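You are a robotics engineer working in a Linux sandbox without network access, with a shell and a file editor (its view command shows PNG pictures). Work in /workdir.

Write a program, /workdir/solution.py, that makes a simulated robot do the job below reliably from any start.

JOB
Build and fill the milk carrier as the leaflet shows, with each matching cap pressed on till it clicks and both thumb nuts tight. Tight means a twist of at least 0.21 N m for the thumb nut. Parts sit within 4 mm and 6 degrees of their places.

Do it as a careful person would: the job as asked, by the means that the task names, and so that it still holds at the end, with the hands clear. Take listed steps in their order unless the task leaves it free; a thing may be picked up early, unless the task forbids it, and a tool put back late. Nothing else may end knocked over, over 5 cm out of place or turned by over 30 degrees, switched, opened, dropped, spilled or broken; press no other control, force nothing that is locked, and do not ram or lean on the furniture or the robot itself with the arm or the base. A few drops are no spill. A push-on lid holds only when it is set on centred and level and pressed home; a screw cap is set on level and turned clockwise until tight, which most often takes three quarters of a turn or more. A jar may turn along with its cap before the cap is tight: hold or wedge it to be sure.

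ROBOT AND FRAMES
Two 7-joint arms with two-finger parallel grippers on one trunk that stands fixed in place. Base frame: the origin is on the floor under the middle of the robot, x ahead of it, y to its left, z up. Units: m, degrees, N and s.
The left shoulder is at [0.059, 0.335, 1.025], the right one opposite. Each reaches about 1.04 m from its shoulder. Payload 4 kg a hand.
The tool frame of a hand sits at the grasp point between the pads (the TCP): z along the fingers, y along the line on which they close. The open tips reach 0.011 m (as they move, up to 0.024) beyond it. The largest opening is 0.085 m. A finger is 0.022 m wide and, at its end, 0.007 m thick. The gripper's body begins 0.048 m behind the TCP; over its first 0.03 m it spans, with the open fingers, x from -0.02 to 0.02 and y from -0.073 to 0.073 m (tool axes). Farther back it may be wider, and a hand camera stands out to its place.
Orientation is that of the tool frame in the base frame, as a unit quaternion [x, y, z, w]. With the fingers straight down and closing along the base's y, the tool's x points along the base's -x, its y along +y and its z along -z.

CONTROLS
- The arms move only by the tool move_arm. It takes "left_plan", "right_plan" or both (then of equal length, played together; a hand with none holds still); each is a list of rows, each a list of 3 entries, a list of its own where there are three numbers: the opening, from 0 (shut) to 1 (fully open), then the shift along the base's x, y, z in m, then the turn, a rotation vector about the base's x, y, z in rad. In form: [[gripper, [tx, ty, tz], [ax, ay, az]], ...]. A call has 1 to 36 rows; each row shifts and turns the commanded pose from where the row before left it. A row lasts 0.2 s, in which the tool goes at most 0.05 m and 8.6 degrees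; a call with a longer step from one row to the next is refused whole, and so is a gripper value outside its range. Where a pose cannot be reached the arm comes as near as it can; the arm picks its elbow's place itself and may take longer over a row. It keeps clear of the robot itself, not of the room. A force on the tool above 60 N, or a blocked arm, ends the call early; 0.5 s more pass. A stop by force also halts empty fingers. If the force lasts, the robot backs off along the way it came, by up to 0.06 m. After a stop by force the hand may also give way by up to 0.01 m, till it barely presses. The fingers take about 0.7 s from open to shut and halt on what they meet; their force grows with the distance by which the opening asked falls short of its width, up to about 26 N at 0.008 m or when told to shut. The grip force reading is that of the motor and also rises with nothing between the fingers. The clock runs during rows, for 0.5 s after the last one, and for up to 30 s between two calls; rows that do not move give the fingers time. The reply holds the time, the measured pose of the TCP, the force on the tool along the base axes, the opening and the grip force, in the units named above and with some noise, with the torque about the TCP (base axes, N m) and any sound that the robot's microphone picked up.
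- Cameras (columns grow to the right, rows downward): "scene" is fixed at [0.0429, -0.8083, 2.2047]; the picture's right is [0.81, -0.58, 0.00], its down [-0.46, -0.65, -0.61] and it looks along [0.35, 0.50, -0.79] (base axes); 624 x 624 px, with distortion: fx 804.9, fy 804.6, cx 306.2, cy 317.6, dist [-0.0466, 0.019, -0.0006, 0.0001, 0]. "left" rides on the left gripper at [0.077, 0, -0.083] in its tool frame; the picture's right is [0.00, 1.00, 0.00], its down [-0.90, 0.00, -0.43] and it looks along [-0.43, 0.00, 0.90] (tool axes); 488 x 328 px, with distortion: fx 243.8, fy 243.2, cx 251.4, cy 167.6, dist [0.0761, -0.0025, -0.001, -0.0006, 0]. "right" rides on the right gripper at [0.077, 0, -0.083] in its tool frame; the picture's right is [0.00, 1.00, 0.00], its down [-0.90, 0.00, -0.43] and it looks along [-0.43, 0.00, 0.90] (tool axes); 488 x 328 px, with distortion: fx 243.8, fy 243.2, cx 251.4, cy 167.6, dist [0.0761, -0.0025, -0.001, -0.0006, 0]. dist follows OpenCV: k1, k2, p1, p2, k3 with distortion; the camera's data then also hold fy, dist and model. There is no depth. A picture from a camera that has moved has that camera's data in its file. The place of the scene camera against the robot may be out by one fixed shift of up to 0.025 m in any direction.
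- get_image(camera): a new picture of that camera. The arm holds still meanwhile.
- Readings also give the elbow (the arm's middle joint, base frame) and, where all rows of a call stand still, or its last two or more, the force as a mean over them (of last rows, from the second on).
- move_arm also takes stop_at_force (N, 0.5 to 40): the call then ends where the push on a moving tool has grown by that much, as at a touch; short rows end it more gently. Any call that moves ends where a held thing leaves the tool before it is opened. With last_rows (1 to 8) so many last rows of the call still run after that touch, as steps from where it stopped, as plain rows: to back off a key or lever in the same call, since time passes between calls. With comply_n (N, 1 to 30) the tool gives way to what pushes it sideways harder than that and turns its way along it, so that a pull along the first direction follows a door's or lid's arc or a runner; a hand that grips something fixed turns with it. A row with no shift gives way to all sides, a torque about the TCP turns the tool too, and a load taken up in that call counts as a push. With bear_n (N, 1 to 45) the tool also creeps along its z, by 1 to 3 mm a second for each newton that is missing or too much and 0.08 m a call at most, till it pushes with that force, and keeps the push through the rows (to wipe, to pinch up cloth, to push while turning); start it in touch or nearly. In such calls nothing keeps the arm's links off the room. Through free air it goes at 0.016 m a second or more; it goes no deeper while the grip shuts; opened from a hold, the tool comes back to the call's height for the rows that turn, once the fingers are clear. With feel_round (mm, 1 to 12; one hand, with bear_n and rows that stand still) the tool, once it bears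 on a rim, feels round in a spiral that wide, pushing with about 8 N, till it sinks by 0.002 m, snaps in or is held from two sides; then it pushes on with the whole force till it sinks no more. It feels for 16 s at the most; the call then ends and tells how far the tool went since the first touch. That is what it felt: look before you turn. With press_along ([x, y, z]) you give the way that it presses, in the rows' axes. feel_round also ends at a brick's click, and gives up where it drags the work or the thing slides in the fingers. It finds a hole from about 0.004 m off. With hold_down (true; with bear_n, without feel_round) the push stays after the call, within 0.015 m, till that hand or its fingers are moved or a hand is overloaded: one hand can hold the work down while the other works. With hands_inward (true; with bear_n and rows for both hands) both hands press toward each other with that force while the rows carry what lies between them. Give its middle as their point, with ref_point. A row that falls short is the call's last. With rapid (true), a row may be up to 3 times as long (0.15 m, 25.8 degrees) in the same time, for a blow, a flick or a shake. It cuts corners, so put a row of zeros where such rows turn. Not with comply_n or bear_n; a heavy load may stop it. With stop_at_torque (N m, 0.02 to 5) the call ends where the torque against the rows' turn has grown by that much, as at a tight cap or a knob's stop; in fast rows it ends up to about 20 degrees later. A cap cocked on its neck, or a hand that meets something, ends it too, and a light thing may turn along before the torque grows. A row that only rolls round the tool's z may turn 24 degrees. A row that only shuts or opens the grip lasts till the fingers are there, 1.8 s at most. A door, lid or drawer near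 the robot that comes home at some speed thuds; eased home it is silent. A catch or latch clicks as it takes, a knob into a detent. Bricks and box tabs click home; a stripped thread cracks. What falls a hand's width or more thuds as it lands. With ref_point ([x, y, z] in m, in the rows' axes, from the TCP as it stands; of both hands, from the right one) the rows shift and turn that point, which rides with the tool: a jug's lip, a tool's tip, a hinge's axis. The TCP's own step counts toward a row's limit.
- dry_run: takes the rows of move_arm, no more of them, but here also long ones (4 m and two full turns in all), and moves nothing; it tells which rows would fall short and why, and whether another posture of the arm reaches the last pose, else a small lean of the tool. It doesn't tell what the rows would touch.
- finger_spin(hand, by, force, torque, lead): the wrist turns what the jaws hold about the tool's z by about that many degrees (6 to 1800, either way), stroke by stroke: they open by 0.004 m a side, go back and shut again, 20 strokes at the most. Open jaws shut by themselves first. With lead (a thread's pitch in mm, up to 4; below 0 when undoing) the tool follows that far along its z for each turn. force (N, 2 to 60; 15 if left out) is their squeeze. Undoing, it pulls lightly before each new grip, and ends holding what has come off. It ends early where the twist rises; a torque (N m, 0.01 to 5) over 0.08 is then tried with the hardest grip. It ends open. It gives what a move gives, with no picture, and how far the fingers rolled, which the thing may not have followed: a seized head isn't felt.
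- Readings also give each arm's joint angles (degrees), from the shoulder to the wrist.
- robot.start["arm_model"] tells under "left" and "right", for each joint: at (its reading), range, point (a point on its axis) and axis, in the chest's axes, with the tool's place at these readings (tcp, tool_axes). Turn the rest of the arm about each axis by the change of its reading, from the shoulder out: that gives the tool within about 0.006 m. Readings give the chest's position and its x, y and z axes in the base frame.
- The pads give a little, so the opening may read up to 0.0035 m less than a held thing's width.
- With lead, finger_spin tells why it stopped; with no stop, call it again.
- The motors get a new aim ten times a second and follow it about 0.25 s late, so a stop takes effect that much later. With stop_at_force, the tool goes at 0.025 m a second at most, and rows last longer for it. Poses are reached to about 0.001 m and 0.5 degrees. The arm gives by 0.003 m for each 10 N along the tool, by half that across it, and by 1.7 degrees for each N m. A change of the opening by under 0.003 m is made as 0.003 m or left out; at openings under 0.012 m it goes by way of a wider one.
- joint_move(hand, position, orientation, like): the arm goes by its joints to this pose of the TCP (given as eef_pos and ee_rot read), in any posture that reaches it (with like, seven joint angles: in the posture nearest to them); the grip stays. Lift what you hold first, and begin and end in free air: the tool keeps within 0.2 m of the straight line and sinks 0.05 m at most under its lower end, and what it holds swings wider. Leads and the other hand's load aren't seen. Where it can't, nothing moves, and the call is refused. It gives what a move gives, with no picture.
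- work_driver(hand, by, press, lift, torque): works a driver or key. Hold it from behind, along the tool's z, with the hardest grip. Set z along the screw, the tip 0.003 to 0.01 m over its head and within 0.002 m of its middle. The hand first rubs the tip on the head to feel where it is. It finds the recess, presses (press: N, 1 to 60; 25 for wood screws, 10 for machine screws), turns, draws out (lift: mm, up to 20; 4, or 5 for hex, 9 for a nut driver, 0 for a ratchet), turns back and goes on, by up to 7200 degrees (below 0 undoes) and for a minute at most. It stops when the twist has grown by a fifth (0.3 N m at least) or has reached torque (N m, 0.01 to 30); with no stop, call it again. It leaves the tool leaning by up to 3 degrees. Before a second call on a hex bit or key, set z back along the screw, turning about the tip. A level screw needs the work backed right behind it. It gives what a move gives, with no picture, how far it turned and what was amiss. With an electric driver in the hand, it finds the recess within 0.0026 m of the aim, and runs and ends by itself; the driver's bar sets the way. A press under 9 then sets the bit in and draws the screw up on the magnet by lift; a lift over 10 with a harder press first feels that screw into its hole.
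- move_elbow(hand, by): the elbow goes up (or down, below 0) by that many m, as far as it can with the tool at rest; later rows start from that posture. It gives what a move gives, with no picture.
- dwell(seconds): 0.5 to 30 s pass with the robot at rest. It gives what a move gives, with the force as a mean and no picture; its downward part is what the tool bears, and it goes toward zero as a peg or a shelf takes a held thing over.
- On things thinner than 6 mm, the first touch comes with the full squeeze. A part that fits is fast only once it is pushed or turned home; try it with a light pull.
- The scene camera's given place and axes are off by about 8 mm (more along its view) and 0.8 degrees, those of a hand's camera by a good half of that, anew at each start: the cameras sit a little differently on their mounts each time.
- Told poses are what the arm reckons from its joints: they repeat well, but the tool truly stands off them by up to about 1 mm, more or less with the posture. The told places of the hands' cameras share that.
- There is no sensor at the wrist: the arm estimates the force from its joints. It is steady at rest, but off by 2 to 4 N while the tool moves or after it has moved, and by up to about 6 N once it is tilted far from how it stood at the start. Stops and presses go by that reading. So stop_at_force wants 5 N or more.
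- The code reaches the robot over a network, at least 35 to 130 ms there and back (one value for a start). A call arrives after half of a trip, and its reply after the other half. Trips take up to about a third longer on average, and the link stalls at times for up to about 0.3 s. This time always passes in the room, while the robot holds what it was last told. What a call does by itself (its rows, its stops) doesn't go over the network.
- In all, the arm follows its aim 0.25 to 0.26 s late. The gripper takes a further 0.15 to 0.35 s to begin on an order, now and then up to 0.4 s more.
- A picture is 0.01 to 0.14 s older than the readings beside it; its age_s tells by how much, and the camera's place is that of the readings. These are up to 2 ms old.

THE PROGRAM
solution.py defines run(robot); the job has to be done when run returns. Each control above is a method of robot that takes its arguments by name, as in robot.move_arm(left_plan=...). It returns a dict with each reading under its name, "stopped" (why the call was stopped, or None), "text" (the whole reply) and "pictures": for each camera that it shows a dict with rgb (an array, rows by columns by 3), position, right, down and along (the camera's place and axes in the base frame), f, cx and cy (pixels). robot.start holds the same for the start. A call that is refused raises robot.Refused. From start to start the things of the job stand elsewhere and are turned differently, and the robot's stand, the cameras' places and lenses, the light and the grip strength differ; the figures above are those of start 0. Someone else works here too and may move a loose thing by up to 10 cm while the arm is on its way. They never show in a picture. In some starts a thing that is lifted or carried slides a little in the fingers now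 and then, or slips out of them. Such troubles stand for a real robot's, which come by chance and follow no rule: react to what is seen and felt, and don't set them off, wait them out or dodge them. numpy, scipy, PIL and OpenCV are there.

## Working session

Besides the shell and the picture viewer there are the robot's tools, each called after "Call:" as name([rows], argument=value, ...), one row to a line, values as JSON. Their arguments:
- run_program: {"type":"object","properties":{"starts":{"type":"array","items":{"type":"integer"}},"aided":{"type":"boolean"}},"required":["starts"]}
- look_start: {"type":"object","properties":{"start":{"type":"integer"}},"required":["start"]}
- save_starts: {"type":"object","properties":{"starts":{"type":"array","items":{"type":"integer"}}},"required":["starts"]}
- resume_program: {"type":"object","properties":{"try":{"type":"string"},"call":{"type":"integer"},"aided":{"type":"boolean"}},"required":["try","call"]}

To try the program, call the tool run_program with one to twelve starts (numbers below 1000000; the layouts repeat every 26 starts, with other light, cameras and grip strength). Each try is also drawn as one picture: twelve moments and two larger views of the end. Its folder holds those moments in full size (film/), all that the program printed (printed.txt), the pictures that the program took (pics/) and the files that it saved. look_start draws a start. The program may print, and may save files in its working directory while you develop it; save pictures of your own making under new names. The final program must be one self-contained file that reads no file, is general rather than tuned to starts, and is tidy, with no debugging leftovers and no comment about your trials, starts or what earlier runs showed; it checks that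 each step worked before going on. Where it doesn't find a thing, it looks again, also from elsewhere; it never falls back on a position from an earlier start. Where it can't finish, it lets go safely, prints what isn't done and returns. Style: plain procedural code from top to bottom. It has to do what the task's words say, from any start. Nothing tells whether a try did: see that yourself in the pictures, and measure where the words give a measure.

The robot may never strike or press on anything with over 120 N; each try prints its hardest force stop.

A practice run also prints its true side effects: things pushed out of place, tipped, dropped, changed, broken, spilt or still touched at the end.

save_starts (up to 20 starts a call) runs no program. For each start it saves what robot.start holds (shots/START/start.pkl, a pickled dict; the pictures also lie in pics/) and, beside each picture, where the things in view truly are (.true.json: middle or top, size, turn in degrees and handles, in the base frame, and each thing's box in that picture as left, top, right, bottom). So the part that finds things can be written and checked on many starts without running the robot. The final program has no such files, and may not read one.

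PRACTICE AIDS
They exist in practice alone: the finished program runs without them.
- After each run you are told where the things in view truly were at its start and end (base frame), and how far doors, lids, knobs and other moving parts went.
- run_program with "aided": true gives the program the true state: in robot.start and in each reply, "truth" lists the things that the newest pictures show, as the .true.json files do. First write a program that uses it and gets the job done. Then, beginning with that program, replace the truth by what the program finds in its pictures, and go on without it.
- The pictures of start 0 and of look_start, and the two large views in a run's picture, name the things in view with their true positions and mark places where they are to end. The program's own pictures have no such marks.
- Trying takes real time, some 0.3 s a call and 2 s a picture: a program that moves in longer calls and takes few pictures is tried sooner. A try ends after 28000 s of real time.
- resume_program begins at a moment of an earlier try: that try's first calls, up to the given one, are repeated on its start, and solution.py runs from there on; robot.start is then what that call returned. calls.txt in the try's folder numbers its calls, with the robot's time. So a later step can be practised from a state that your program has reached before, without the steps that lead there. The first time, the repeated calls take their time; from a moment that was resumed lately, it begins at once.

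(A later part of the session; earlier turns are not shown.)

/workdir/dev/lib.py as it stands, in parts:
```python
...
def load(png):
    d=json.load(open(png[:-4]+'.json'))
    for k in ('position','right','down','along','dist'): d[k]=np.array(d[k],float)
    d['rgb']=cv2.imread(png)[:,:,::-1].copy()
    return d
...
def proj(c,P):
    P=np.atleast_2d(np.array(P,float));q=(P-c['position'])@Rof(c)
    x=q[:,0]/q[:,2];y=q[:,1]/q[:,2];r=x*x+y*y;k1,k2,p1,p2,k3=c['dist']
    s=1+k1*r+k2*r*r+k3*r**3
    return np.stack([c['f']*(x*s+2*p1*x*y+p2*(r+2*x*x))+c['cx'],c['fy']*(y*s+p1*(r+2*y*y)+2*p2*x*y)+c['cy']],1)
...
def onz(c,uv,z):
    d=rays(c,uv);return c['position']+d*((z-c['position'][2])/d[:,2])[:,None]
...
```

View /tmp/m.png

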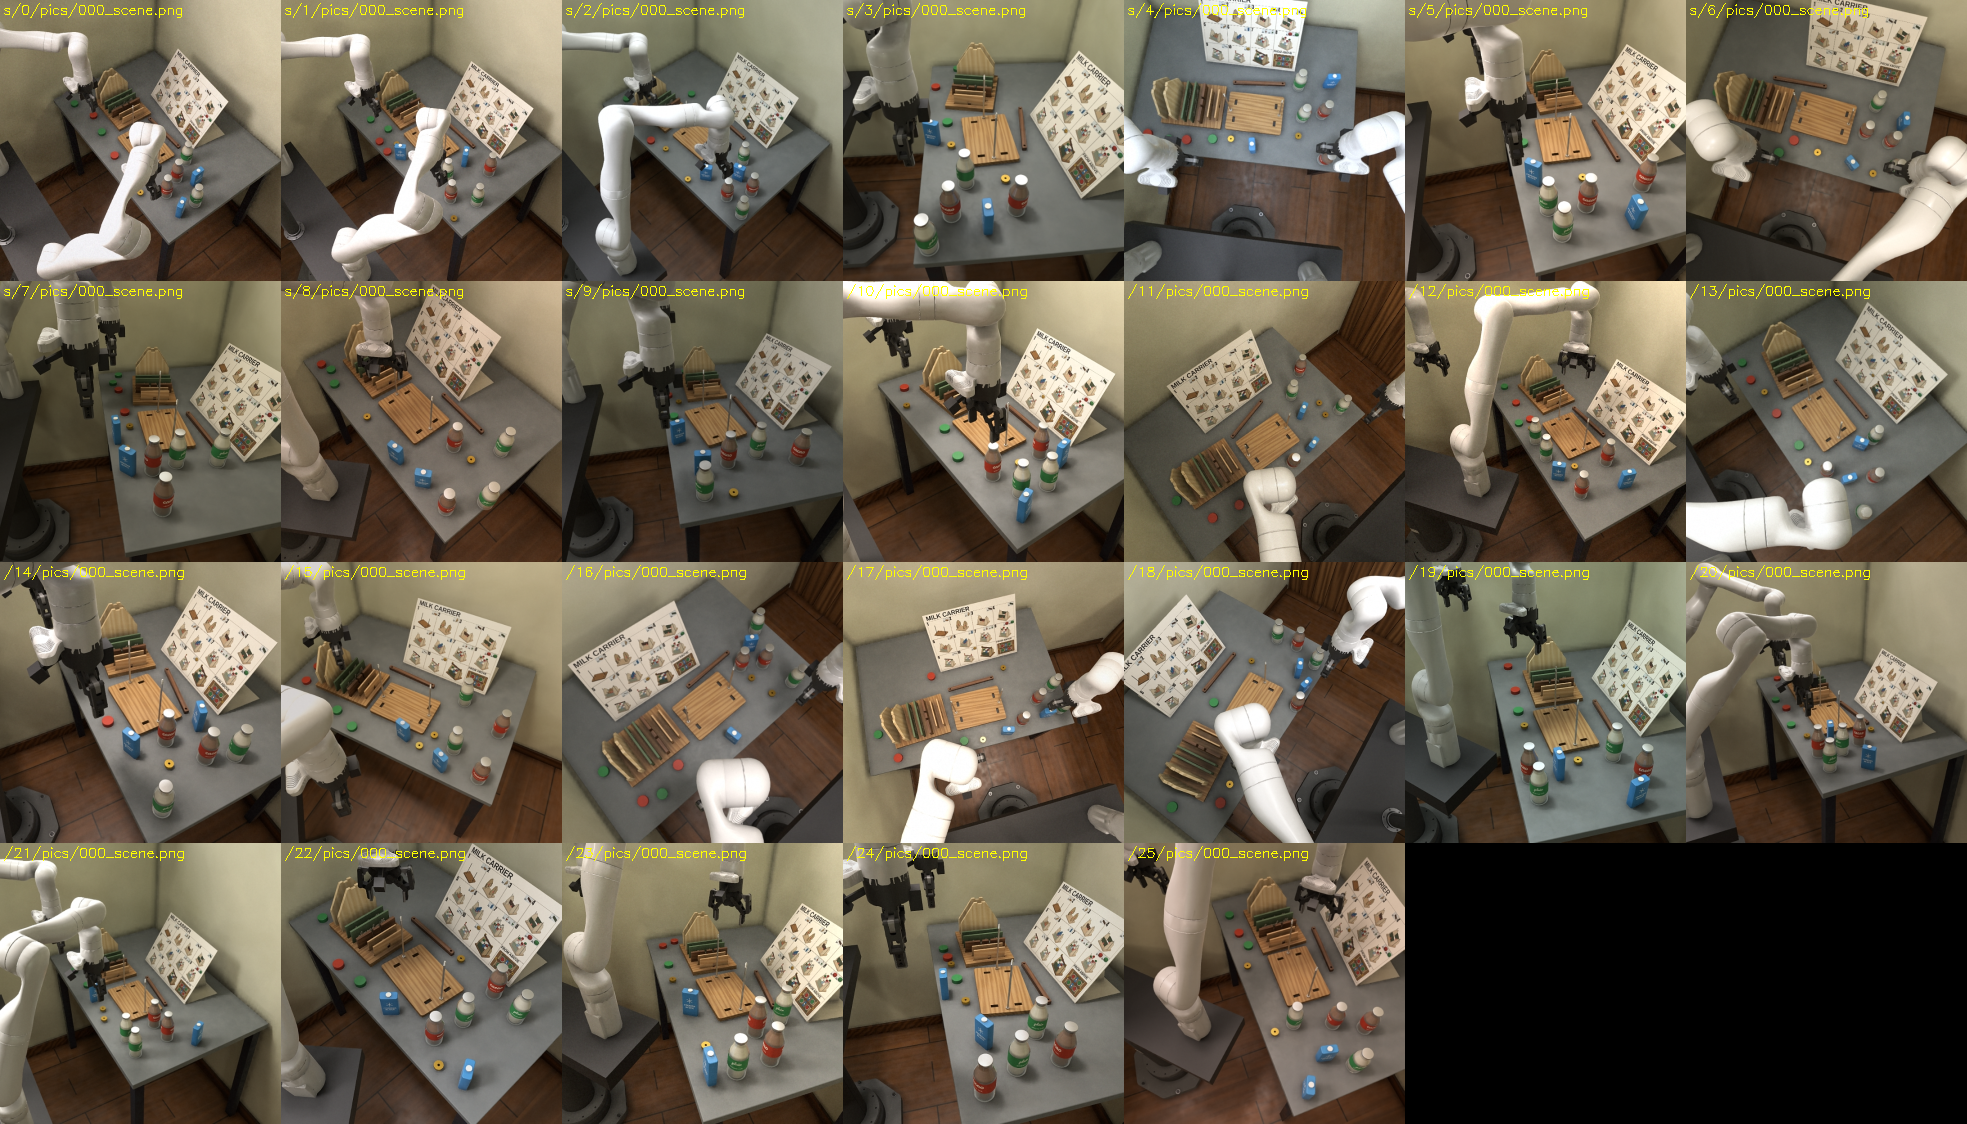

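View /tmp/m2.png

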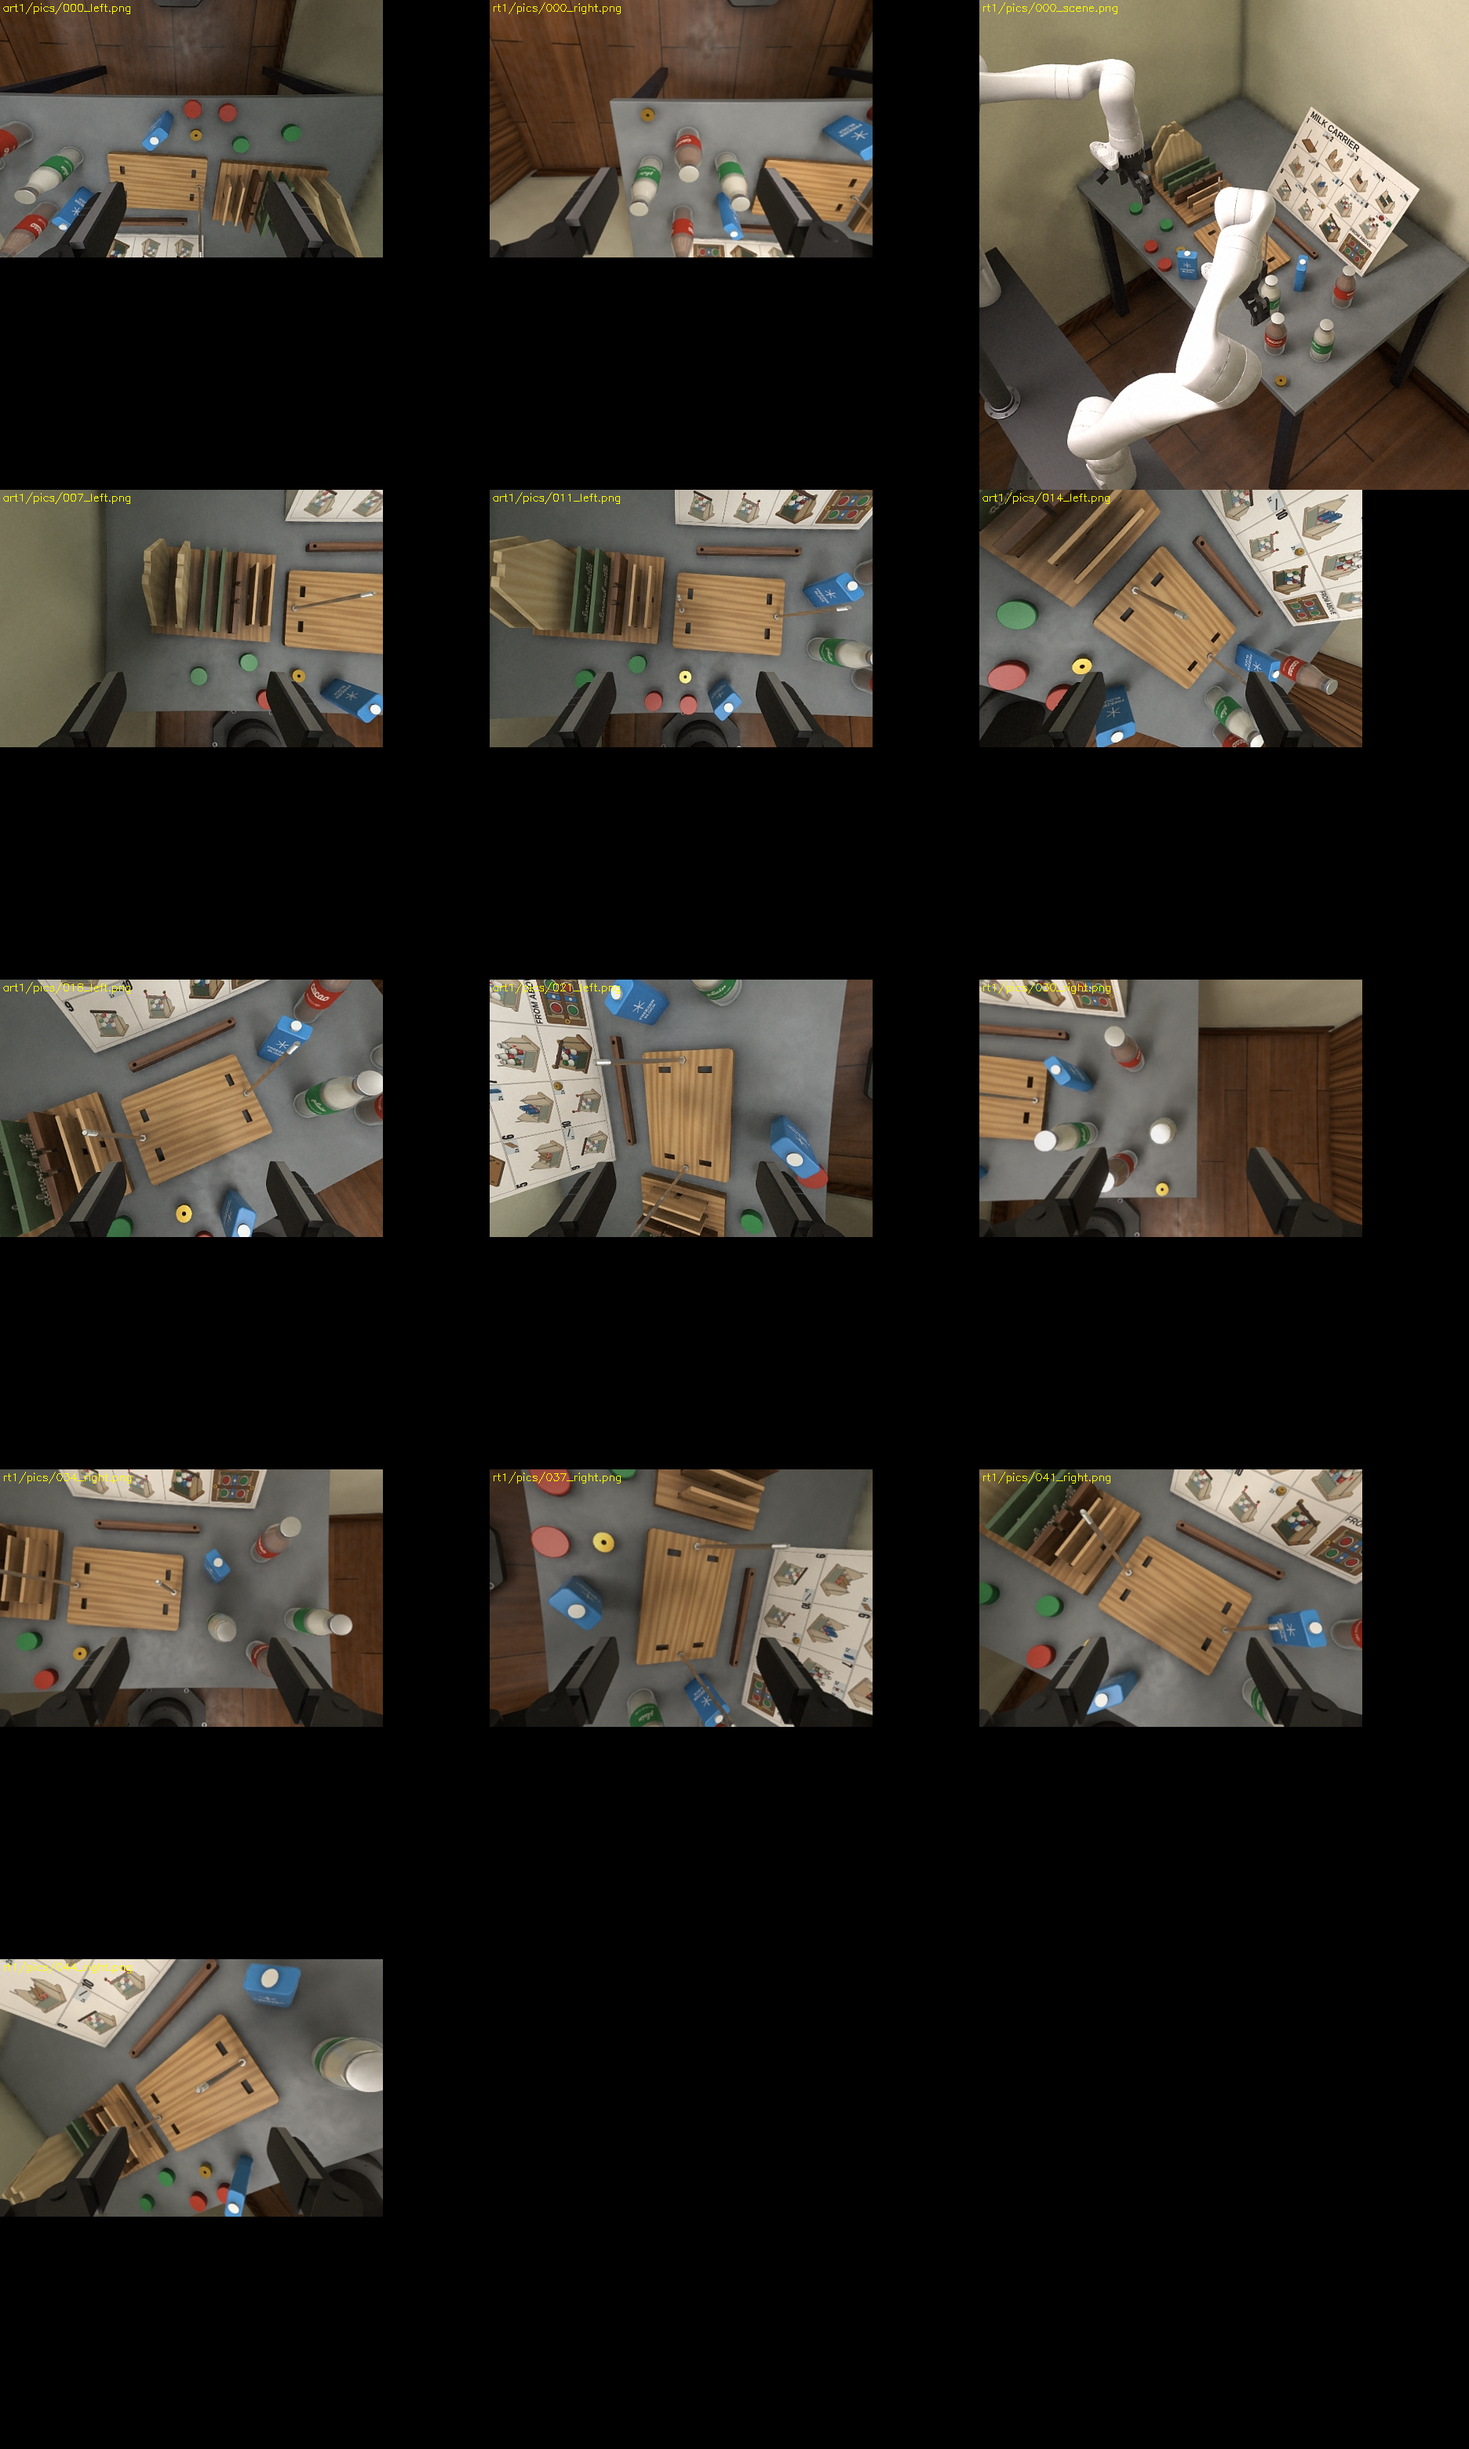

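```bash
cd /workdir; cat > dev/c1.py <<'E'
import sys;sys.path.insert(0,'/workdir/dev')
from lib import *
for i in range(26):
    d=pickle.load(open(f'shots/{i}/start.pkl','rb'));T=json.load(open(f'shots/{i}/pics/000_scene.true.json'))['things']
    c=d['pictures']['scene'];c={k:(np.array(v) if k not in('model',) else v) for k,v in c.items()}
    fl=[t for t in T if t['name']=='carrier floor'][0];F=np.array(fl['centre']);F[2]=.756
    A=onz(c,[[312,312]],0.76)[0]
    rgb=cv2.GaussianBlur(c['rgb'],(0,0),1.5).astype(float)+2
    L=np.log(rgb);a=L[...,0]-L[...,1];b=L[...,1]-L[...,2]
    u,v=proj(c,F)[0].astype(int)
    # mode of chroma in the middle
    m=(np.abs(a)<.2)&(np.abs(b)<.2);m[:150]=0;m[-150:]=0;m[:,:150]=0;m[:,-150:]=0;m&=rgb[...,1]<170
    print(i,F[:2],'aim',(A-F)[:2].round(2),'wood',rgb[v,u].round(),a[v,u].round(2),b[v,u].round(2),'grey',np.median(rgb[m],0).round(),np.median(a[m]).round(2),np.median(b[m]).round(2),'L',d['left_eef_pos'],d['left_joint angles'][6],'R',d['right_eef_pos'],d['right_joint angles'][6])
E
python dev/c1.py
```

```text
0 [0.697 0.019] aim [0.01 0.08] wood [198. 187. 174.] 0.06 0.07 grey [105. 101.  94.] 0.04 0.07 L [0.5075, 0.1946, 1.0251] 144.5 R [0.4528, -0.3014, 1.0479] 137.8
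1 [ 0.714 -0.01 ] aim [-0.02  0.02] wood [254. 253. 252.] 0.0 0.0 grey [107. 104.  97.] 0.03 0.08 L [0.4509, 0.0906, 1.0838] 141.9 R [0.4414, -0.3171, 1.0556] 139.0
2 [ 0.709 -0.08 ] aim [-0.01  0.03] wood [129. 128. 125.] 0.01 0.02 grey [104. 107. 102.] -0.03 0.04 L [0.5348, 0.0967, 1.004] 140.7 R [0.4904, -0.3909, 1.0555] -153.9
3 [ 0.718 -0.091] aim [-0.03  0.  ] wood [188. 145.  94.] 0.26 0.43 grey [119. 120. 113.] -0.01 0.05 L [0.3735, 0.0456, 1.0458] 136.8 R [0.5077, -0.3676, 0.9961] -140.4
4 [ 0.703 -0.03 ] aim [-0.1  -0.06] wood [195. 160. 114.] 0.2 0.34 grey [114. 120. 123.] -0.06 -0.03 L [0.4358, 0.1462, 1.0607] 140.1 R [0.5243, -0.3296, 0.9991] 154.5
5 [0.697 0.037] aim [-0.05  0.03] wood [209. 155.  99.] 0.3 0.45 grey [134. 126. 115.] 0.05 0.09 L [0.4442, 0.1189, 1.0536] 141.4 R [0.4799, -0.2537, 1.0273] 135.2
6 [ 0.703 -0.03 ] aim [-0.09 -0.03] wood [163. 121.  75.] 0.3 0.48 grey [103.  99.  89.] 0.03 0.11 L [0.449, 0.0977, 1.0484] 140.9 R [0.5196, -0.3376, 1.0067] -153.3
7 [ 0.709 -0.079] aim [-0.08  0.08] wood [158. 118.  70.] 0.29 0.52 grey [92. 89. 79.] 0.02 0.13 L [0.5327, 0.1061, 0.9821] 141.1 R [0.4355, -0.3243, 1.053] 138.5
8 [ 0.405 -0.589] aim [-0.03 -0.03] wood [145. 101.  62.] 0.36 0.49 grey [111. 102.  93.] 0.08 0.1 L [0.3746, -0.0278, 1.0169] 127.1 R [0.3402, -0.5146, 1.0197] -142.7
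9 [ 0.689 -0.012] aim [-0.04  0.03] wood [139. 106.  68.] 0.27 0.44 grey [85. 86. 82.] -0.01 0.05 L [0.5144, 0.1746, 1.0367] 147.8 R [0.4779, -0.2588, 1.0] 148.6
10 [ 0.703 -0.08 ] aim [0.01 0.04] wood [217. 162. 104.] 0.29 0.44 grey [138. 131. 119.] 0.04 0.08 L [0.4541, 0.0728, 1.0713] 140.7 R [0.4677, -0.3801, 1.087] -154.3
11 [0.687 0.031] aim [ 0.06 -0.07] wood [168. 128.  79.] 0.27 0.48 grey [106. 102.  91.] 0.04 0.12 L [0.5119, 0.1827, 0.9968] 147.4 R [0.4676, -0.2773, 1.0434] 137.3
12 [ 0.441 -0.624] aim [0.06 0.14] wood [179. 129.  80.] 0.33 0.48 grey [114. 107.  94.] 0.07 0.13 L [0.3764, -0.0188, 1.0268] 133.4 R [0.4609, -0.6139, 1.0828] -135.5
13 [ 0.71  -0.079] aim [ 0.   -0.01] wood [162. 125.  85.] 0.26 0.39 grey [107. 107. 102.] -0.01 0.05 L [0.4546, 0.0678, 1.0808] 140.0 R [0.4913, -0.3893, 1.0366] -152.2
14 [ 0.693 -0.092] aim [-0.    0.02] wood [215. 162. 106.] 0.28 0.42 grey [120. 116. 109.] 0.04 0.06 L [0.4531, 0.0815, 1.0642] 140.2 R [0.4576, -0.2932, 1.0733] 141.9
15 [0.624 0.441] aim [ 0.07 -0.01] wood [173. 127.  77.] 0.31 0.5 grey [120. 115. 104.] 0.04 0.1 L [0.4216, 0.5445, 0.991] -137.1 R [0.3726, 0.0543, 1.0255] 129.6
16 [ 0.703 -0.08 ] aim [0.02 0.01] wood [176. 133.  88.] 0.28 0.41 grey [109. 106. 102.] 0.02 0.03 L [0.4443, 0.1176, 1.07] 141.5 R [0.4679, -0.277, 1.0227] 134.6
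17 [0.677 0.066] aim [ 0.03 -0.03] wood [214. 160. 104.] 0.29 0.43 grey [132. 125. 114.] 0.05 0.09 L [0.4253, 0.175, 1.0723] 149.3 R [0.5415, -0.2436, 0.9915] 145.7
18 [ 0.668 -0.097] aim [-0.03 -0.03] wood [223. 214. 202.] 0.04 0.06 grey [113. 113. 110.] -0.01 0.03 L [0.532, 0.1098, 1.0131] 143.1 R [0.4619, -0.2866, 1.0186] 134.1
19 [ 0.396 -0.601] aim [0.12 0.15] wood [163. 136.  91.] 0.18 0.4 grey [104. 111. 106.] -0.07 0.04 L [0.4523, -0.0794, 1.0919] 134.7 R [0.356, -0.466, 1.0606] -153.6
20 [0.703 0.02 ] aim [0.04 0.12] wood [172. 127.  79.] 0.3 0.47 grey [100.  96.  88.] 0.03 0.08 L [0.5167, 0.1675, 0.9835] 142.2 R [0.4848, -0.246, 1.0029] 138.3
21 [0.72 0.1 ] aim [0.08 0.1 ] wood [173. 130.  83.] 0.29 0.45 grey [115. 113. 103.] 0.0 0.08 L [0.4152, 0.1972, 1.0912] 152.0 R [0.437, -0.141, 1.0855] 141.5
22 [ 0.426 -0.626] aim [-0.02 -0.01] wood [170. 130.  86.] 0.27 0.41 grey [106. 105. 101.] 0.0 0.03 L [0.4513, -0.0909, 1.0799] 134.0 R [0.4858, -0.5299, 1.042] -139.9
23 [ 0.403 -0.612] aim [0.01 0.11] wood [184. 137.  85.] 0.29 0.48 grey [107. 104.  95.] 0.02 0.09 L [0.3743, -0.0404, 1.0053] 125.9 R [0.4687, -0.5704, 1.0166] -137.7
24 [0.706 0.017] aim [-0.06  0.03] wood [192. 142.  89.] 0.3 0.47 grey [125. 122. 115.] 0.02 0.06 L [0.5002, 0.2123, 1.0209] 151.8 R [0.4139, -0.1996, 1.0907] 138.2
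25 [ 0.415 -0.576] aim [-0.08  0.09] wood [183. 133.  85.] 0.32 0.45 grey [106.  96.  86.] 0.1 0.09 L [0.3756, -0.0155, 1.0163] 128.1 R [0.4739, -0.5844, 1.0302] -136.1
```

```bash
cd /workdir; python - <<'E'
import sys;sys.path.insert(0,'/workdir/dev')
from lib import *
for i in (0,1,5,8,15,21):
    d=pickle.load(open(f'shots/{i}/start.pkl','rb'))
    for h in('left','right'):
        c=d['pictures'][h];R=Rot.from_quat(d[h+'_ee_rot'])
        print(i,h,R.inv().apply(np.array(c['position'])-d[h+'_eef_pos']),R.inv().apply(c['along']),c['f'],c['cx'],c['cy'],c['rgb'].shape,d['arm_model'][h]['point'][1],d['arm_model'][h]['axis'][6],d['chest position'],d[h+'_elbow'])
print(c['position'],c['right'],c['along'],d['right_ee_rot'],type(c['position']))
for r in('010_start1','010_start8'):
  for c in pickle.load(open(f'runs/{r}/shots.pkl','rb')): print(c['cam'],c['tcp'],c['joints'])
E
```

```text
0 left [ 0.0763  0.0005 -0.0829] [-0.4314  0.0011  0.9021] 243.8 251.4 167.6 (328, 488, 3) [0.0589, 0.3353, 0.0] [0.0006, -0.0015, -1.0] [-0.0001, 0.0, 1.0247] [0.2589, 0.3798, 1.392]
0 right [ 0.0767  0.0009 -0.0827] [-0.4303  0.0008  0.9027] 243.8 251.4 167.6 (328, 488, 3) [0.0561, -0.3337, 0.0] [-0.0013, -0.0005, 1.0] [-0.0001, 0.0, 1.0247] [0.2229, -0.516, 1.3657]
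1 left [ 0.0778 -0.0006 -0.083 ] [-0.429   0.0007  0.9033] 243.8 251.4 167.6 (328, 488, 3) [0.0616, 0.3351, 0.0] [-0.0006, 0.0004, -1.0] [0.0002, 0.0, 1.0247] [0.2091, 0.2901, 1.416]
1 right [ 0.0768 -0.0014 -0.0823] [-0.4295  0.0005  0.9031] 243.8 251.4 167.6 (328, 488, 3) [0.0559, -0.3334, 0.0] [0.0002, 0.0009, 1.0] [0.0002, 0.0, 1.0247] [0.2079, -0.527, 1.366]
5 left [ 0.0776  0.001  -0.0829] [-0.4304  0.0002  0.9026] 243.8 251.4 167.6 (328, 488, 3) [0.0607, 0.3353, 0.0] [0.0001, -0.0002, -1.0] [-0.0002, 0.0, 1.0249] [0.207, 0.317, 1.4191]
5 right [ 0.0779  0.0002 -0.0824] [-0.43    0.0006  0.9029] 243.8 251.4 167.6 (328, 488, 3) [0.057, -0.3345, 0.0] [0.0002, 0.0001, 1.0] [-0.0002, 0.0, 1.0249] [0.2609, -0.478, 1.363]
8 left [ 0.0772 -0.0009 -0.0829] [-0.4316  0.0007  0.9021] 243.8 251.4 167.6 (328, 488, 3) [0.0635, 0.3341, 0.0] [-0.0012, -0.0002, -1.0] [-0.0002, -0.0001, 1.0249] [0.1972, 0.2191, 1.4072]
8 right [ 0.0766 -0.0011 -0.0825] [-0.431   0.001   0.9024] 243.8 251.4 167.6 (328, 488, 3) [0.0593, -0.3353, 0.0] [-0.0002, 0.0, 1.0] [-0.0002, -0.0001, 1.0249] [0.1032, -0.342, 1.4429]
15 left [ 0.0779  0.0002 -0.083 ] [-0.4304  0.0005  0.9026] 243.8 251.4 167.6 (328, 488, 3) [0.0595, 0.3353, 0.0] [-0.0002, -0.0004, -1.0] [-0.0001, 0.0001, 1.0249] [0.2039, 0.351, 1.4198]
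15 right [ 0.0781 -0.0006 -0.0823] [-0.4309  0.0019  0.9024] 243.8 251.4 167.6 (328, 488, 3) [0.0642, -0.3334, 0.0] [-0.0001, 0.0009, 1.0] [-0.0001, 0.0001, 1.0249] [0.181, -0.1861, 1.401]
21 left [ 0.0773 -0.0006 -0.0827] [-0.4293 -0.001   0.9032] 243.8 251.4 167.6 (328, 488, 3) [0.0592, 0.3353, 0.0] [0.0, -0.0005, -1.0] [0.0001, -0.0, 1.0248] [0.1431, 0.3501, 1.437]
21 right [ 0.0769 -0.0008 -0.0824] [-0.4286 -0.0008  0.9036] 243.8 251.4 167.6 (328, 488, 3) [0.0598, -0.3354, 0.0] [-0.0012, -0.0015, 1.0] [0.0001, -0.0, 1.0248] [0.1959, -0.3421, 1.4229]
[ 0.3599 -0.1421  1.1677] [-0.0007  1.      0.0017] [ 0.4304  0.0019 -0.9027] [-0.001, 1.0, 0.001, 0.001] <class 'numpy.ndarray'>
left [0.6408, 0.3203, 1.0906] [9.2, 18.2, 11.4, 82.7, -4.9, 52.7, 3.0]
left [0.6424, 0.0889, 1.0907] [35.2, 26.8, 11.6, 69.7, 7.3, 59.5, -28.3]
left [0.6789, 0.102, 0.9983] [24.9, 33.4, 11.8, 75.0, -15.3, 48.4, -50.8]
left [0.6454, 0.0259, 1.013] [24.7, 28.1, -3.8, 86.3, 3.0, 31.0, -1.9]
left [0.6022, -0.0434, 0.9974] [25.1, 34.6, -19.4, 75.0, 21.0, 48.3, 48.3]
right [0.6414, -0.4288, 1.0916] [-154.8, -34.1, -107.3, 78.5, -51.9, 71.3, 47.6]
right [0.6422, -0.1707, 1.0912] [-122.7, -40.4, -99.3, 75.0, -47.6, 69.6, 16.6]
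right [0.6039, 0.0262, 0.9977] [-119.1, -40.7, -126.0, 76.0, -41.9, 55.6, 92.1]
right [0.6438, -0.0444, 1.0127] [-120.2, -39.1, -116.7, 87.4, -60.6, 48.2, 46.3]
right [0.6767, -0.121, 0.9982] [-131.4, -48.4, -107.7, 75.6, -64.3, 69.6, -20.8]
right [0.3317, -0.5219, 1.0975] [15.7, 50.3, 132.5, 103.3, -49.8, 116.9, -175.5]
right [0.3297, -0.523, 1.0964] [14.9, 50.8, 133.2, 103.9, -50.1, 117.4, -175.2]
right [0.3297, -0.523, 1.0964] [14.8, 50.9, 133.4, 104.0, -50.2, 117.5, -175.5]
right [0.3293, -0.5226, 1.095] [14.9, 51.0, 133.4, 104.3, -50.2, 117.3, -175.4]
right [0.3291, -0.5221, 1.0927] [14.9, 51.2, 133.7, 105.2, -50.5, 117.2, -175.8]
right [0.329, -0.5221, 1.0917] [14.9, 51.3, 133.7, 105.3, -50.5, 117.1, -175.7]
right [0.3282, -0.5223, 1.0906] [14.8, 51.2, 133.9, 105.9, -50.6, 117.0, -175.6]
```

```bash
cd /workdir; python - <<'E'
import sys;sys.path.insert(0,'/workdir/dev')
from lib import *
for r in('010_start1','010_start2','005_start0'):
  for c in pickle.load(open(f'runs/{r}/shots.pkl','rb')):
    if c['cam']=='scene':continue
    R=Rot.from_quat(c['quat']);print(r,c['cam'],1000*R.inv().apply(np.array(c['position'])-c['tcp']),R.inv().apply(c['along']),R.inv().apply(c['right']))
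E
```

```text
010_start1 left [ 75.9847   0.7937 -83.3223] [-0.4317  0.001   0.902 ] [ 0.     1.    -0.001]
010_start1 left [ 75.9452   0.7976 -83.3051] [-0.431  -0.0013  0.9024] [-0.0006  1.      0.0011]
010_start1 left [ 75.7225   0.407  -83.0849] [-0.4309 -0.0024  0.9024] [-0.      1.      0.0027]
010_start1 left [ 76.639    1.0938 -83.0184] [-0.4315  0.0002  0.9022] [-0.0006  0.9999 -0.0005]
010_start1 left [ 77.5604   0.9109 -83.1157] [-0.4317 -0.0005  0.902 ] [-0.0005  1.      0.0003]
010_start1 right [ 76.5071   1.725  -82.3832] [-0.4317 -0.0016  0.902 ] [-0.001   1.      0.0013]
010_start1 right [ 76.3837   1.1733 -82.6577] [-0.4303 -0.0003  0.9027] [-0.0009  1.     -0.0002]
010_start1 right [ 75.7655  -0.4651 -82.8668] [-0.4301 -0.0005  0.9028] [-0.0007  1.      0.0001]
010_start1 right [ 75.9586   1.2953 -82.8133] [-0.4306 -0.0022  0.9025] [-0.0002  1.      0.0023]
010_start1 right [ 77.1308   1.2287 -82.826 ] [-0.4302 -0.001   0.9027] [-0.0001  1.      0.0011]
010_start2 left [ 77.6462  -0.8402 -82.4304] [-0.4307  0.0001  0.9025] [ 0.0001  1.     -0.0002]
010_start2 left [ 77.55    -0.8055 -82.7117] [-0.4292 -0.0008  0.9032] [-0.0004  1.      0.0007]
010_start2 left [ 78.0728  -0.3406 -82.7557] [-0.4311  0.0005  0.9023] [-0.0006  1.     -0.0008]
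010_start2 left [ 77.0125  -1.193  -82.7714] [-0.4301 -0.0001  0.9028] [-0.0003  1.     -0.    ]
010_start2 left [ 75.961   -0.5526 -83.013 ] [-0.43    0.      0.9029] [-0.0001  1.     -0.0001]
010_start2 right [ 77.368    0.2199 -81.1176] [-0.4309  0.0015  0.9023] [ 0.0013  1.     -0.001 ]
010_start2 right [ 77.3758   0.3593 -81.1097] [-0.4309  0.0006  0.9024] [-0.0004  1.     -0.0008]
010_start2 right [ 77.1516   0.7307 -81.0853] [-0.4308 -0.0006  0.9025] [0.0005 1.     0.0008]
010_start2 right [ 77.4868   0.5102 -80.7771] [-0.4311  0.0022  0.9023] [ 0.0015  0.9999 -0.0018]
010_start2 right [ 77.7945   0.3652 -81.0101] [-0.4313  0.0021  0.9022] [ 0.0014  1.     -0.0017]
005_start0 left [ 77.1408  -1.1191 -82.3192] [-0.432  -0.0015  0.9019] [0.0006 1.     0.002 ]
005_start0 left [ 77.4042  -0.9143 -82.6341] [-0.4308 -0.0007  0.9025] [0.0004 1.     0.0009]
005_start0 left [ 77.6481  -0.9957 -82.7006] [-0.4301  0.0008  0.9028] [-0.0002  1.     -0.0009]
005_start0 left [ 77.4959  -0.1955 -82.5903] [-0.4319  0.001   0.9019] [-0.0004  1.     -0.0013]
005_start0 left [ 77.1545   0.3043 -82.8285] [-0.4298  0.0013  0.9029] [-0.0002  1.     -0.0015]
005_start0 left [ 77.4681  -0.4    -82.7886] [-0.4294  0.0002  0.9031] [-0.0007  1.     -0.0006]
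005_start0 left [ 77.2293   0.4048 -82.4977] [-0.4301  0.0014  0.9028] [-0.0004  1.     -0.0017]
005_start0 left [ 77.3811  -0.6301 -82.7969] [-0.4305 -0.0002  0.9026] [0.0001 0.9999 0.0003]
005_start0 left [ 77.1299  -0.5502 -82.4799] [-0.4292 -0.0004  0.9032] [-0.001   1.     -0.0001]
005_start0 left [ 77.2085  -0.5747 -82.002 ] [-0.4295  0.0003  0.9031] [ 0.0005  1.     -0.0001]
005_start0 left [ 77.1401  -0.6806 -82.5406] [-0.4294  0.0017  0.903 ] [ 0.0002  1.     -0.0017]
005_start0 left [ 77.5755  -1.0557 -82.4305] [-0.4296 -0.001   0.903 ] [0.0008 1.     0.0014]
005_start0 right [ 76.7918  -0.4956 -82.4863] [-0.4284 -0.0003  0.9036] [-0.      1.      0.0002]
005_start0 right [ 76.8561  -0.5562 -81.81  ] [-0.4296  0.      0.9031] [-0.0001  1.     -0.    ]
005_start0 right [ 77.0643  -0.2318 -81.9076] [-0.4303  0.      0.9026] [0.0013 1.     0.0006]
```

```bash
cd /workdir; python - <<'E'
import sys;sys.path.insert(0,'/workdir/dev')
from lib import *
for r in('010_start1','010_start2','005_start0'):
  for c in pickle.load(open(f'runs/{r}/shots.pkl','rb')):
    if c['cam']=='scene':continue
    R=Rot.from_quat(c['quat']);print(r,c['cam'],(1000*(np.array(c['position'])-c['tcp']-R.apply([.077,0,-.083]))).round(1),c['tcp'],c.get('joints'),c['age_s'])
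E
cat dev/t1.py
```

```text
010_start1 left [-1.1 -0.8 -0.2] [0.6408, 0.3203, 1.0906] [9.2, 18.2, 11.4, 82.7, -4.9, 52.7, 3.0] 0.042
010_start1 left [-1.1 -0.8 -0.2] [0.6424, 0.0889, 1.0907] [35.2, 26.8, 11.6, 69.7, 7.3, 59.5, -28.3] 0.032
010_start1 left [-0.7 -1.1  0.1] [0.6789, 0.102, 0.9983] [24.9, 33.4, 11.8, 75.0, -15.3, 48.4, -50.8] 0.034
010_start1 left [-0.8 -0.8 -0.2] [0.6454, 0.0259, 1.013] [24.7, 28.1, -3.8, 86.3, 3.0, 31.0, -1.9] 0.029
010_start1 left [-1.  -0.4 -0.2] [0.6022, -0.0434, 0.9974] [25.1, 34.6, -19.4, 75.0, 21.0, 48.3, 48.3] 0.044
010_start1 right [-0.2 -1.7 -0.8] [0.6414, -0.4288, 1.0916] [-154.8, -34.1, -107.3, 78.5, -51.9, 71.3, 47.6] 0.028
010_start1 right [-0.4 -1.2 -0.6] [0.6422, -0.1707, 1.0912] [-122.7, -40.4, -99.3, 75.0, -47.6, 69.6, 16.6] 0.02
010_start1 right [-0.2 -1.2 -0.5] [0.6039, 0.0262, 0.9977] [-119.1, -40.7, -126.0, 76.0, -41.9, 55.6, 92.1] 0.034
010_start1 right [-0.1 -1.5 -0.7] [0.6438, -0.0444, 1.0127] [-120.2, -39.1, -116.7, 87.4, -60.6, 48.2, 46.3] 0.045
010_start1 right [-0.6 -0.9 -0.6] [0.6767, -0.121, 0.9982] [-131.4, -48.4, -107.7, 75.6, -64.3, 69.6, -20.8] 0.043
010_start2 left [ 0.8  0.8 -0.2] [0.6374, 0.2508, 1.0901] [13.7, 18.8, 5.0, 81.7, 3.5, 53.3, -10.3] 0.03
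010_start2 left [ 0.6  0.8 -0. ] [0.6362, 0.0191, 1.0905] [38.3, 31.4, 5.7, 61.9, 13.0, 64.3, -37.3] 0.04
010_start2 left [ 0.7  0.9 -0.2] [0.6833, 0.0342, 0.9982] [25.8, 37.6, 4.3, 66.9, -8.6, 51.4, -56.5] 0.056
010_start2 left [ 0.8  0.9 -0.2] [0.644, -0.0382, 1.0127] [25.6, 32.2, -10.4, 79.9, 9.9, 33.4, -6.7] 0.055
010_start2 left [0.7 0.9 0.1] [0.5954, -0.1033, 0.9982] [27.5, 39.8, -25.5, 67.0, 26.3, 53.1, 46.8] 0.057
010_start2 right [ 0.3  0.5 -1.8] [0.489, -0.3925, 1.0972] [35.3, 55.1, 121.8, 86.3, -61.0, 117.3, -175.6] 0.024
010_start2 right [ 0.4  0.6 -1.8] [0.489, -0.3925, 1.0971] [35.3, 55.1, 121.8, 86.3, -61.0, 117.3, -175.6] 0.025
010_start2 right [ 0.8  0.5 -1.8] [0.4887, -0.3896, 1.0952] [36.1, 55.4, 122.3, 87.2, -61.1, 116.8, -175.5] 0.05
010_start2 right [ 0.5  0.8 -2.1] [0.4886, -0.3899, 1.0944] [35.7, 55.9, 122.9, 87.7, -61.8, 117.4, -175.3] 0.027
010_start2 right [ 0.2  1.  -1.9] [0.4881, -0.3893, 1.0933] [35.9, 56.0, 123.0, 88.0, -61.7, 117.3, -175.2] 0.038
005_start0 left [ 0.4  1.1 -0.6] [0.7164, 0.4005, 0.9823] [-12.3, 34.2, -7.6, 77.0, 1.6, 43.6, 6.1] 0.047
005_start0 left [ 0.5  0.9 -0.2] [0.7153, 0.3597, 0.9816] [-6.9, 33.5, -5.9, 78.4, 3.1, 42.8, 0.9] 0.04
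005_start0 left [0.7 1.  0. ] [0.7164, 0.3102, 0.9617] [-0.2, 34.5, -3.7, 80.1, 5.0, 39.9, -5.5] 0.024
005_start0 left [ 0.6  0.2 -0.2] [0.7167, 0.2607, 0.8714] [7.5, 41.3, 0.1, 86.0, 6.9, 27.5, -12.9] 0.044
005_start0 left [ 0.2 -0.3 -0.1] [0.7166, 0.2104, 0.8625] [14.7, 42.9, 3.3, 84.5, 7.3, 27.9, -18.6] 0.034
005_start0 left [0.5 0.4 0. ] [0.716, 0.2095, 1.0219] [13.7, 33.3, 1.5, 70.6, 5.8, 51.3, -15.2] 0.024
005_start0 left [ 0.4 -0.4 -0.4] [0.6662, 0.1202, 1.0122] [25.2, 31.0, 2.2, 76.5, 11.8, 49.5, -29.4] 0.044
005_start0 left [ 0.6  0.5 -0. ] [0.6675, 0.0285, 1.0116] [26.8, 35.6, -4.0, 68.6, 10.7, 51.7, -19.4] 0.044
005_start0 left [ 0.5  0.6 -0.1] [0.5447, 0.3986, 0.9744] [-62.7, 31.1, -61.9, 142.2, -16.3, -40.3, 39.8] 0.025
005_start0 left [ 1.   0.6 -0.3] [0.5525, 0.4018, 0.9633] [-59.0, 34.2, -58.7, 142.1, -16.0, -44.5, 40.9] 0.042
005_start0 left [ 0.5  0.7 -0.1] [0.557, 0.3984, 0.9606] [-57.3, 34.9, -57.8, 142.0, -16.2, -45.7, 41.2] 0.028
005_start0 left [0.8 1.1 0.2] [0.6055, 0.2217, 0.8374] [-12.6, 62.7, -47.9, 133.6, -29.6, -81.8, 37.6] 0.022
005_start0 right [-0.1  0.5 -0.6] [0.6682, 0.0088, 1.0117] [13.5, 42.8, -38.3, 63.7, 39.0, 58.9, -32.1] 0.026
005_start0 right [-0.   1.1 -0.8] [0.6634, 0.1498, 1.0385] [0.0, 52.2, -60.2, 76.7, 46.1, 20.8, -1.4] 0.019
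005_start0 right [ 0.3  1.  -0.4] [0.6658, 0.2255, 0.9789] [14.4, 54.6, -37.5, 78.8, 46.6, -6.5, -10.6] 0.043
import sys; sys.path.insert(0,'dev')
from fit import *
S=[s for s in pickle.load(open('runs/006_start0/shots.pkl','rb'))[6:] if s['cam']!='scene']
M=fingermask()
names='x y yaw z hx hy mx my mhx mhy'.split()
def model(p):
    x,y,yaw,z,hx,hy,mx,my,mhx,mhy=p[:10]
    E=rect(0,0,hx,hy,z,0.012);n=[30,30,22,22]
    for a in(-1,1):
        for b in(-1,1): E+=rect(a*mx,b*my,mhx,mhy,z,0.002);n+=[6,6,3,3]
    P,T=sample(E,n);return place(P,x,y,yaw),place(T,0,0,yaw)
def cam(p,c): return corrected(c,p[10:16] if c['cam']=='left' else p[16:22])
p=np.r_[0.697,0.019,np.radians(-2),0.756,0.088,0.124,0.04,0.091,0.0125,0.006,np.zeros(12)]
for it,reach in enumerate([7,5,3,2,2,1.5]):
    P,T=model(p);obs=[]
    for c in S:
        cc=cam(p,c);q,n,ok=measure(cc,P,T,reach,M)
        obs.append((q,n,ok))
    def res(p,split=False):
        P,T=model(p);o=[((proj(cam(p,c),P)-q)*n).sum(1)[ok] for c,(q,n,ok) in zip(S,obs)]
        if split: return o
        return np.concatenate(o+[[(p[3]-0.756)*1e6],(p[4:10]-[0.088,0.124,0.04,0.091,0.0125,0.006])*(1e4 if it<2 else 0)])
    r=least_squares(res,p,loss='cauchy',f_scale=reach/5,x_scale=1e-3);p=r.x
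print(dict(zip(names,np.round(p[:10],5).tolist())));print(p[10:16]*1000,p[16:22]*1000)
print([round(float(np.median(abs(o))),2) for o in res(p,1)])
print(np.sqrt(np.diag(np.linalg.inv(r.jac.T@r.jac)))*0.3*1000)
pickle.dump({'left':p[10:16],'right':p[16:22]},open('dev/cal0.pkl','wb'))
for c,(q,n,ok) in zip(S,obs):
    def r1(d):
        pp=p.copy();pp[:4]+=d;P,T=model(pp);return ((proj(cam(p,c),P)-q)*n).sum(1)[ok]
    d=least_squares(r1,np.zeros(4),loss='cauchy',f_scale=.3,x_scale=1e-3).x
    print(c['cam'],np.round(d*1000,2),c['joints'])
```

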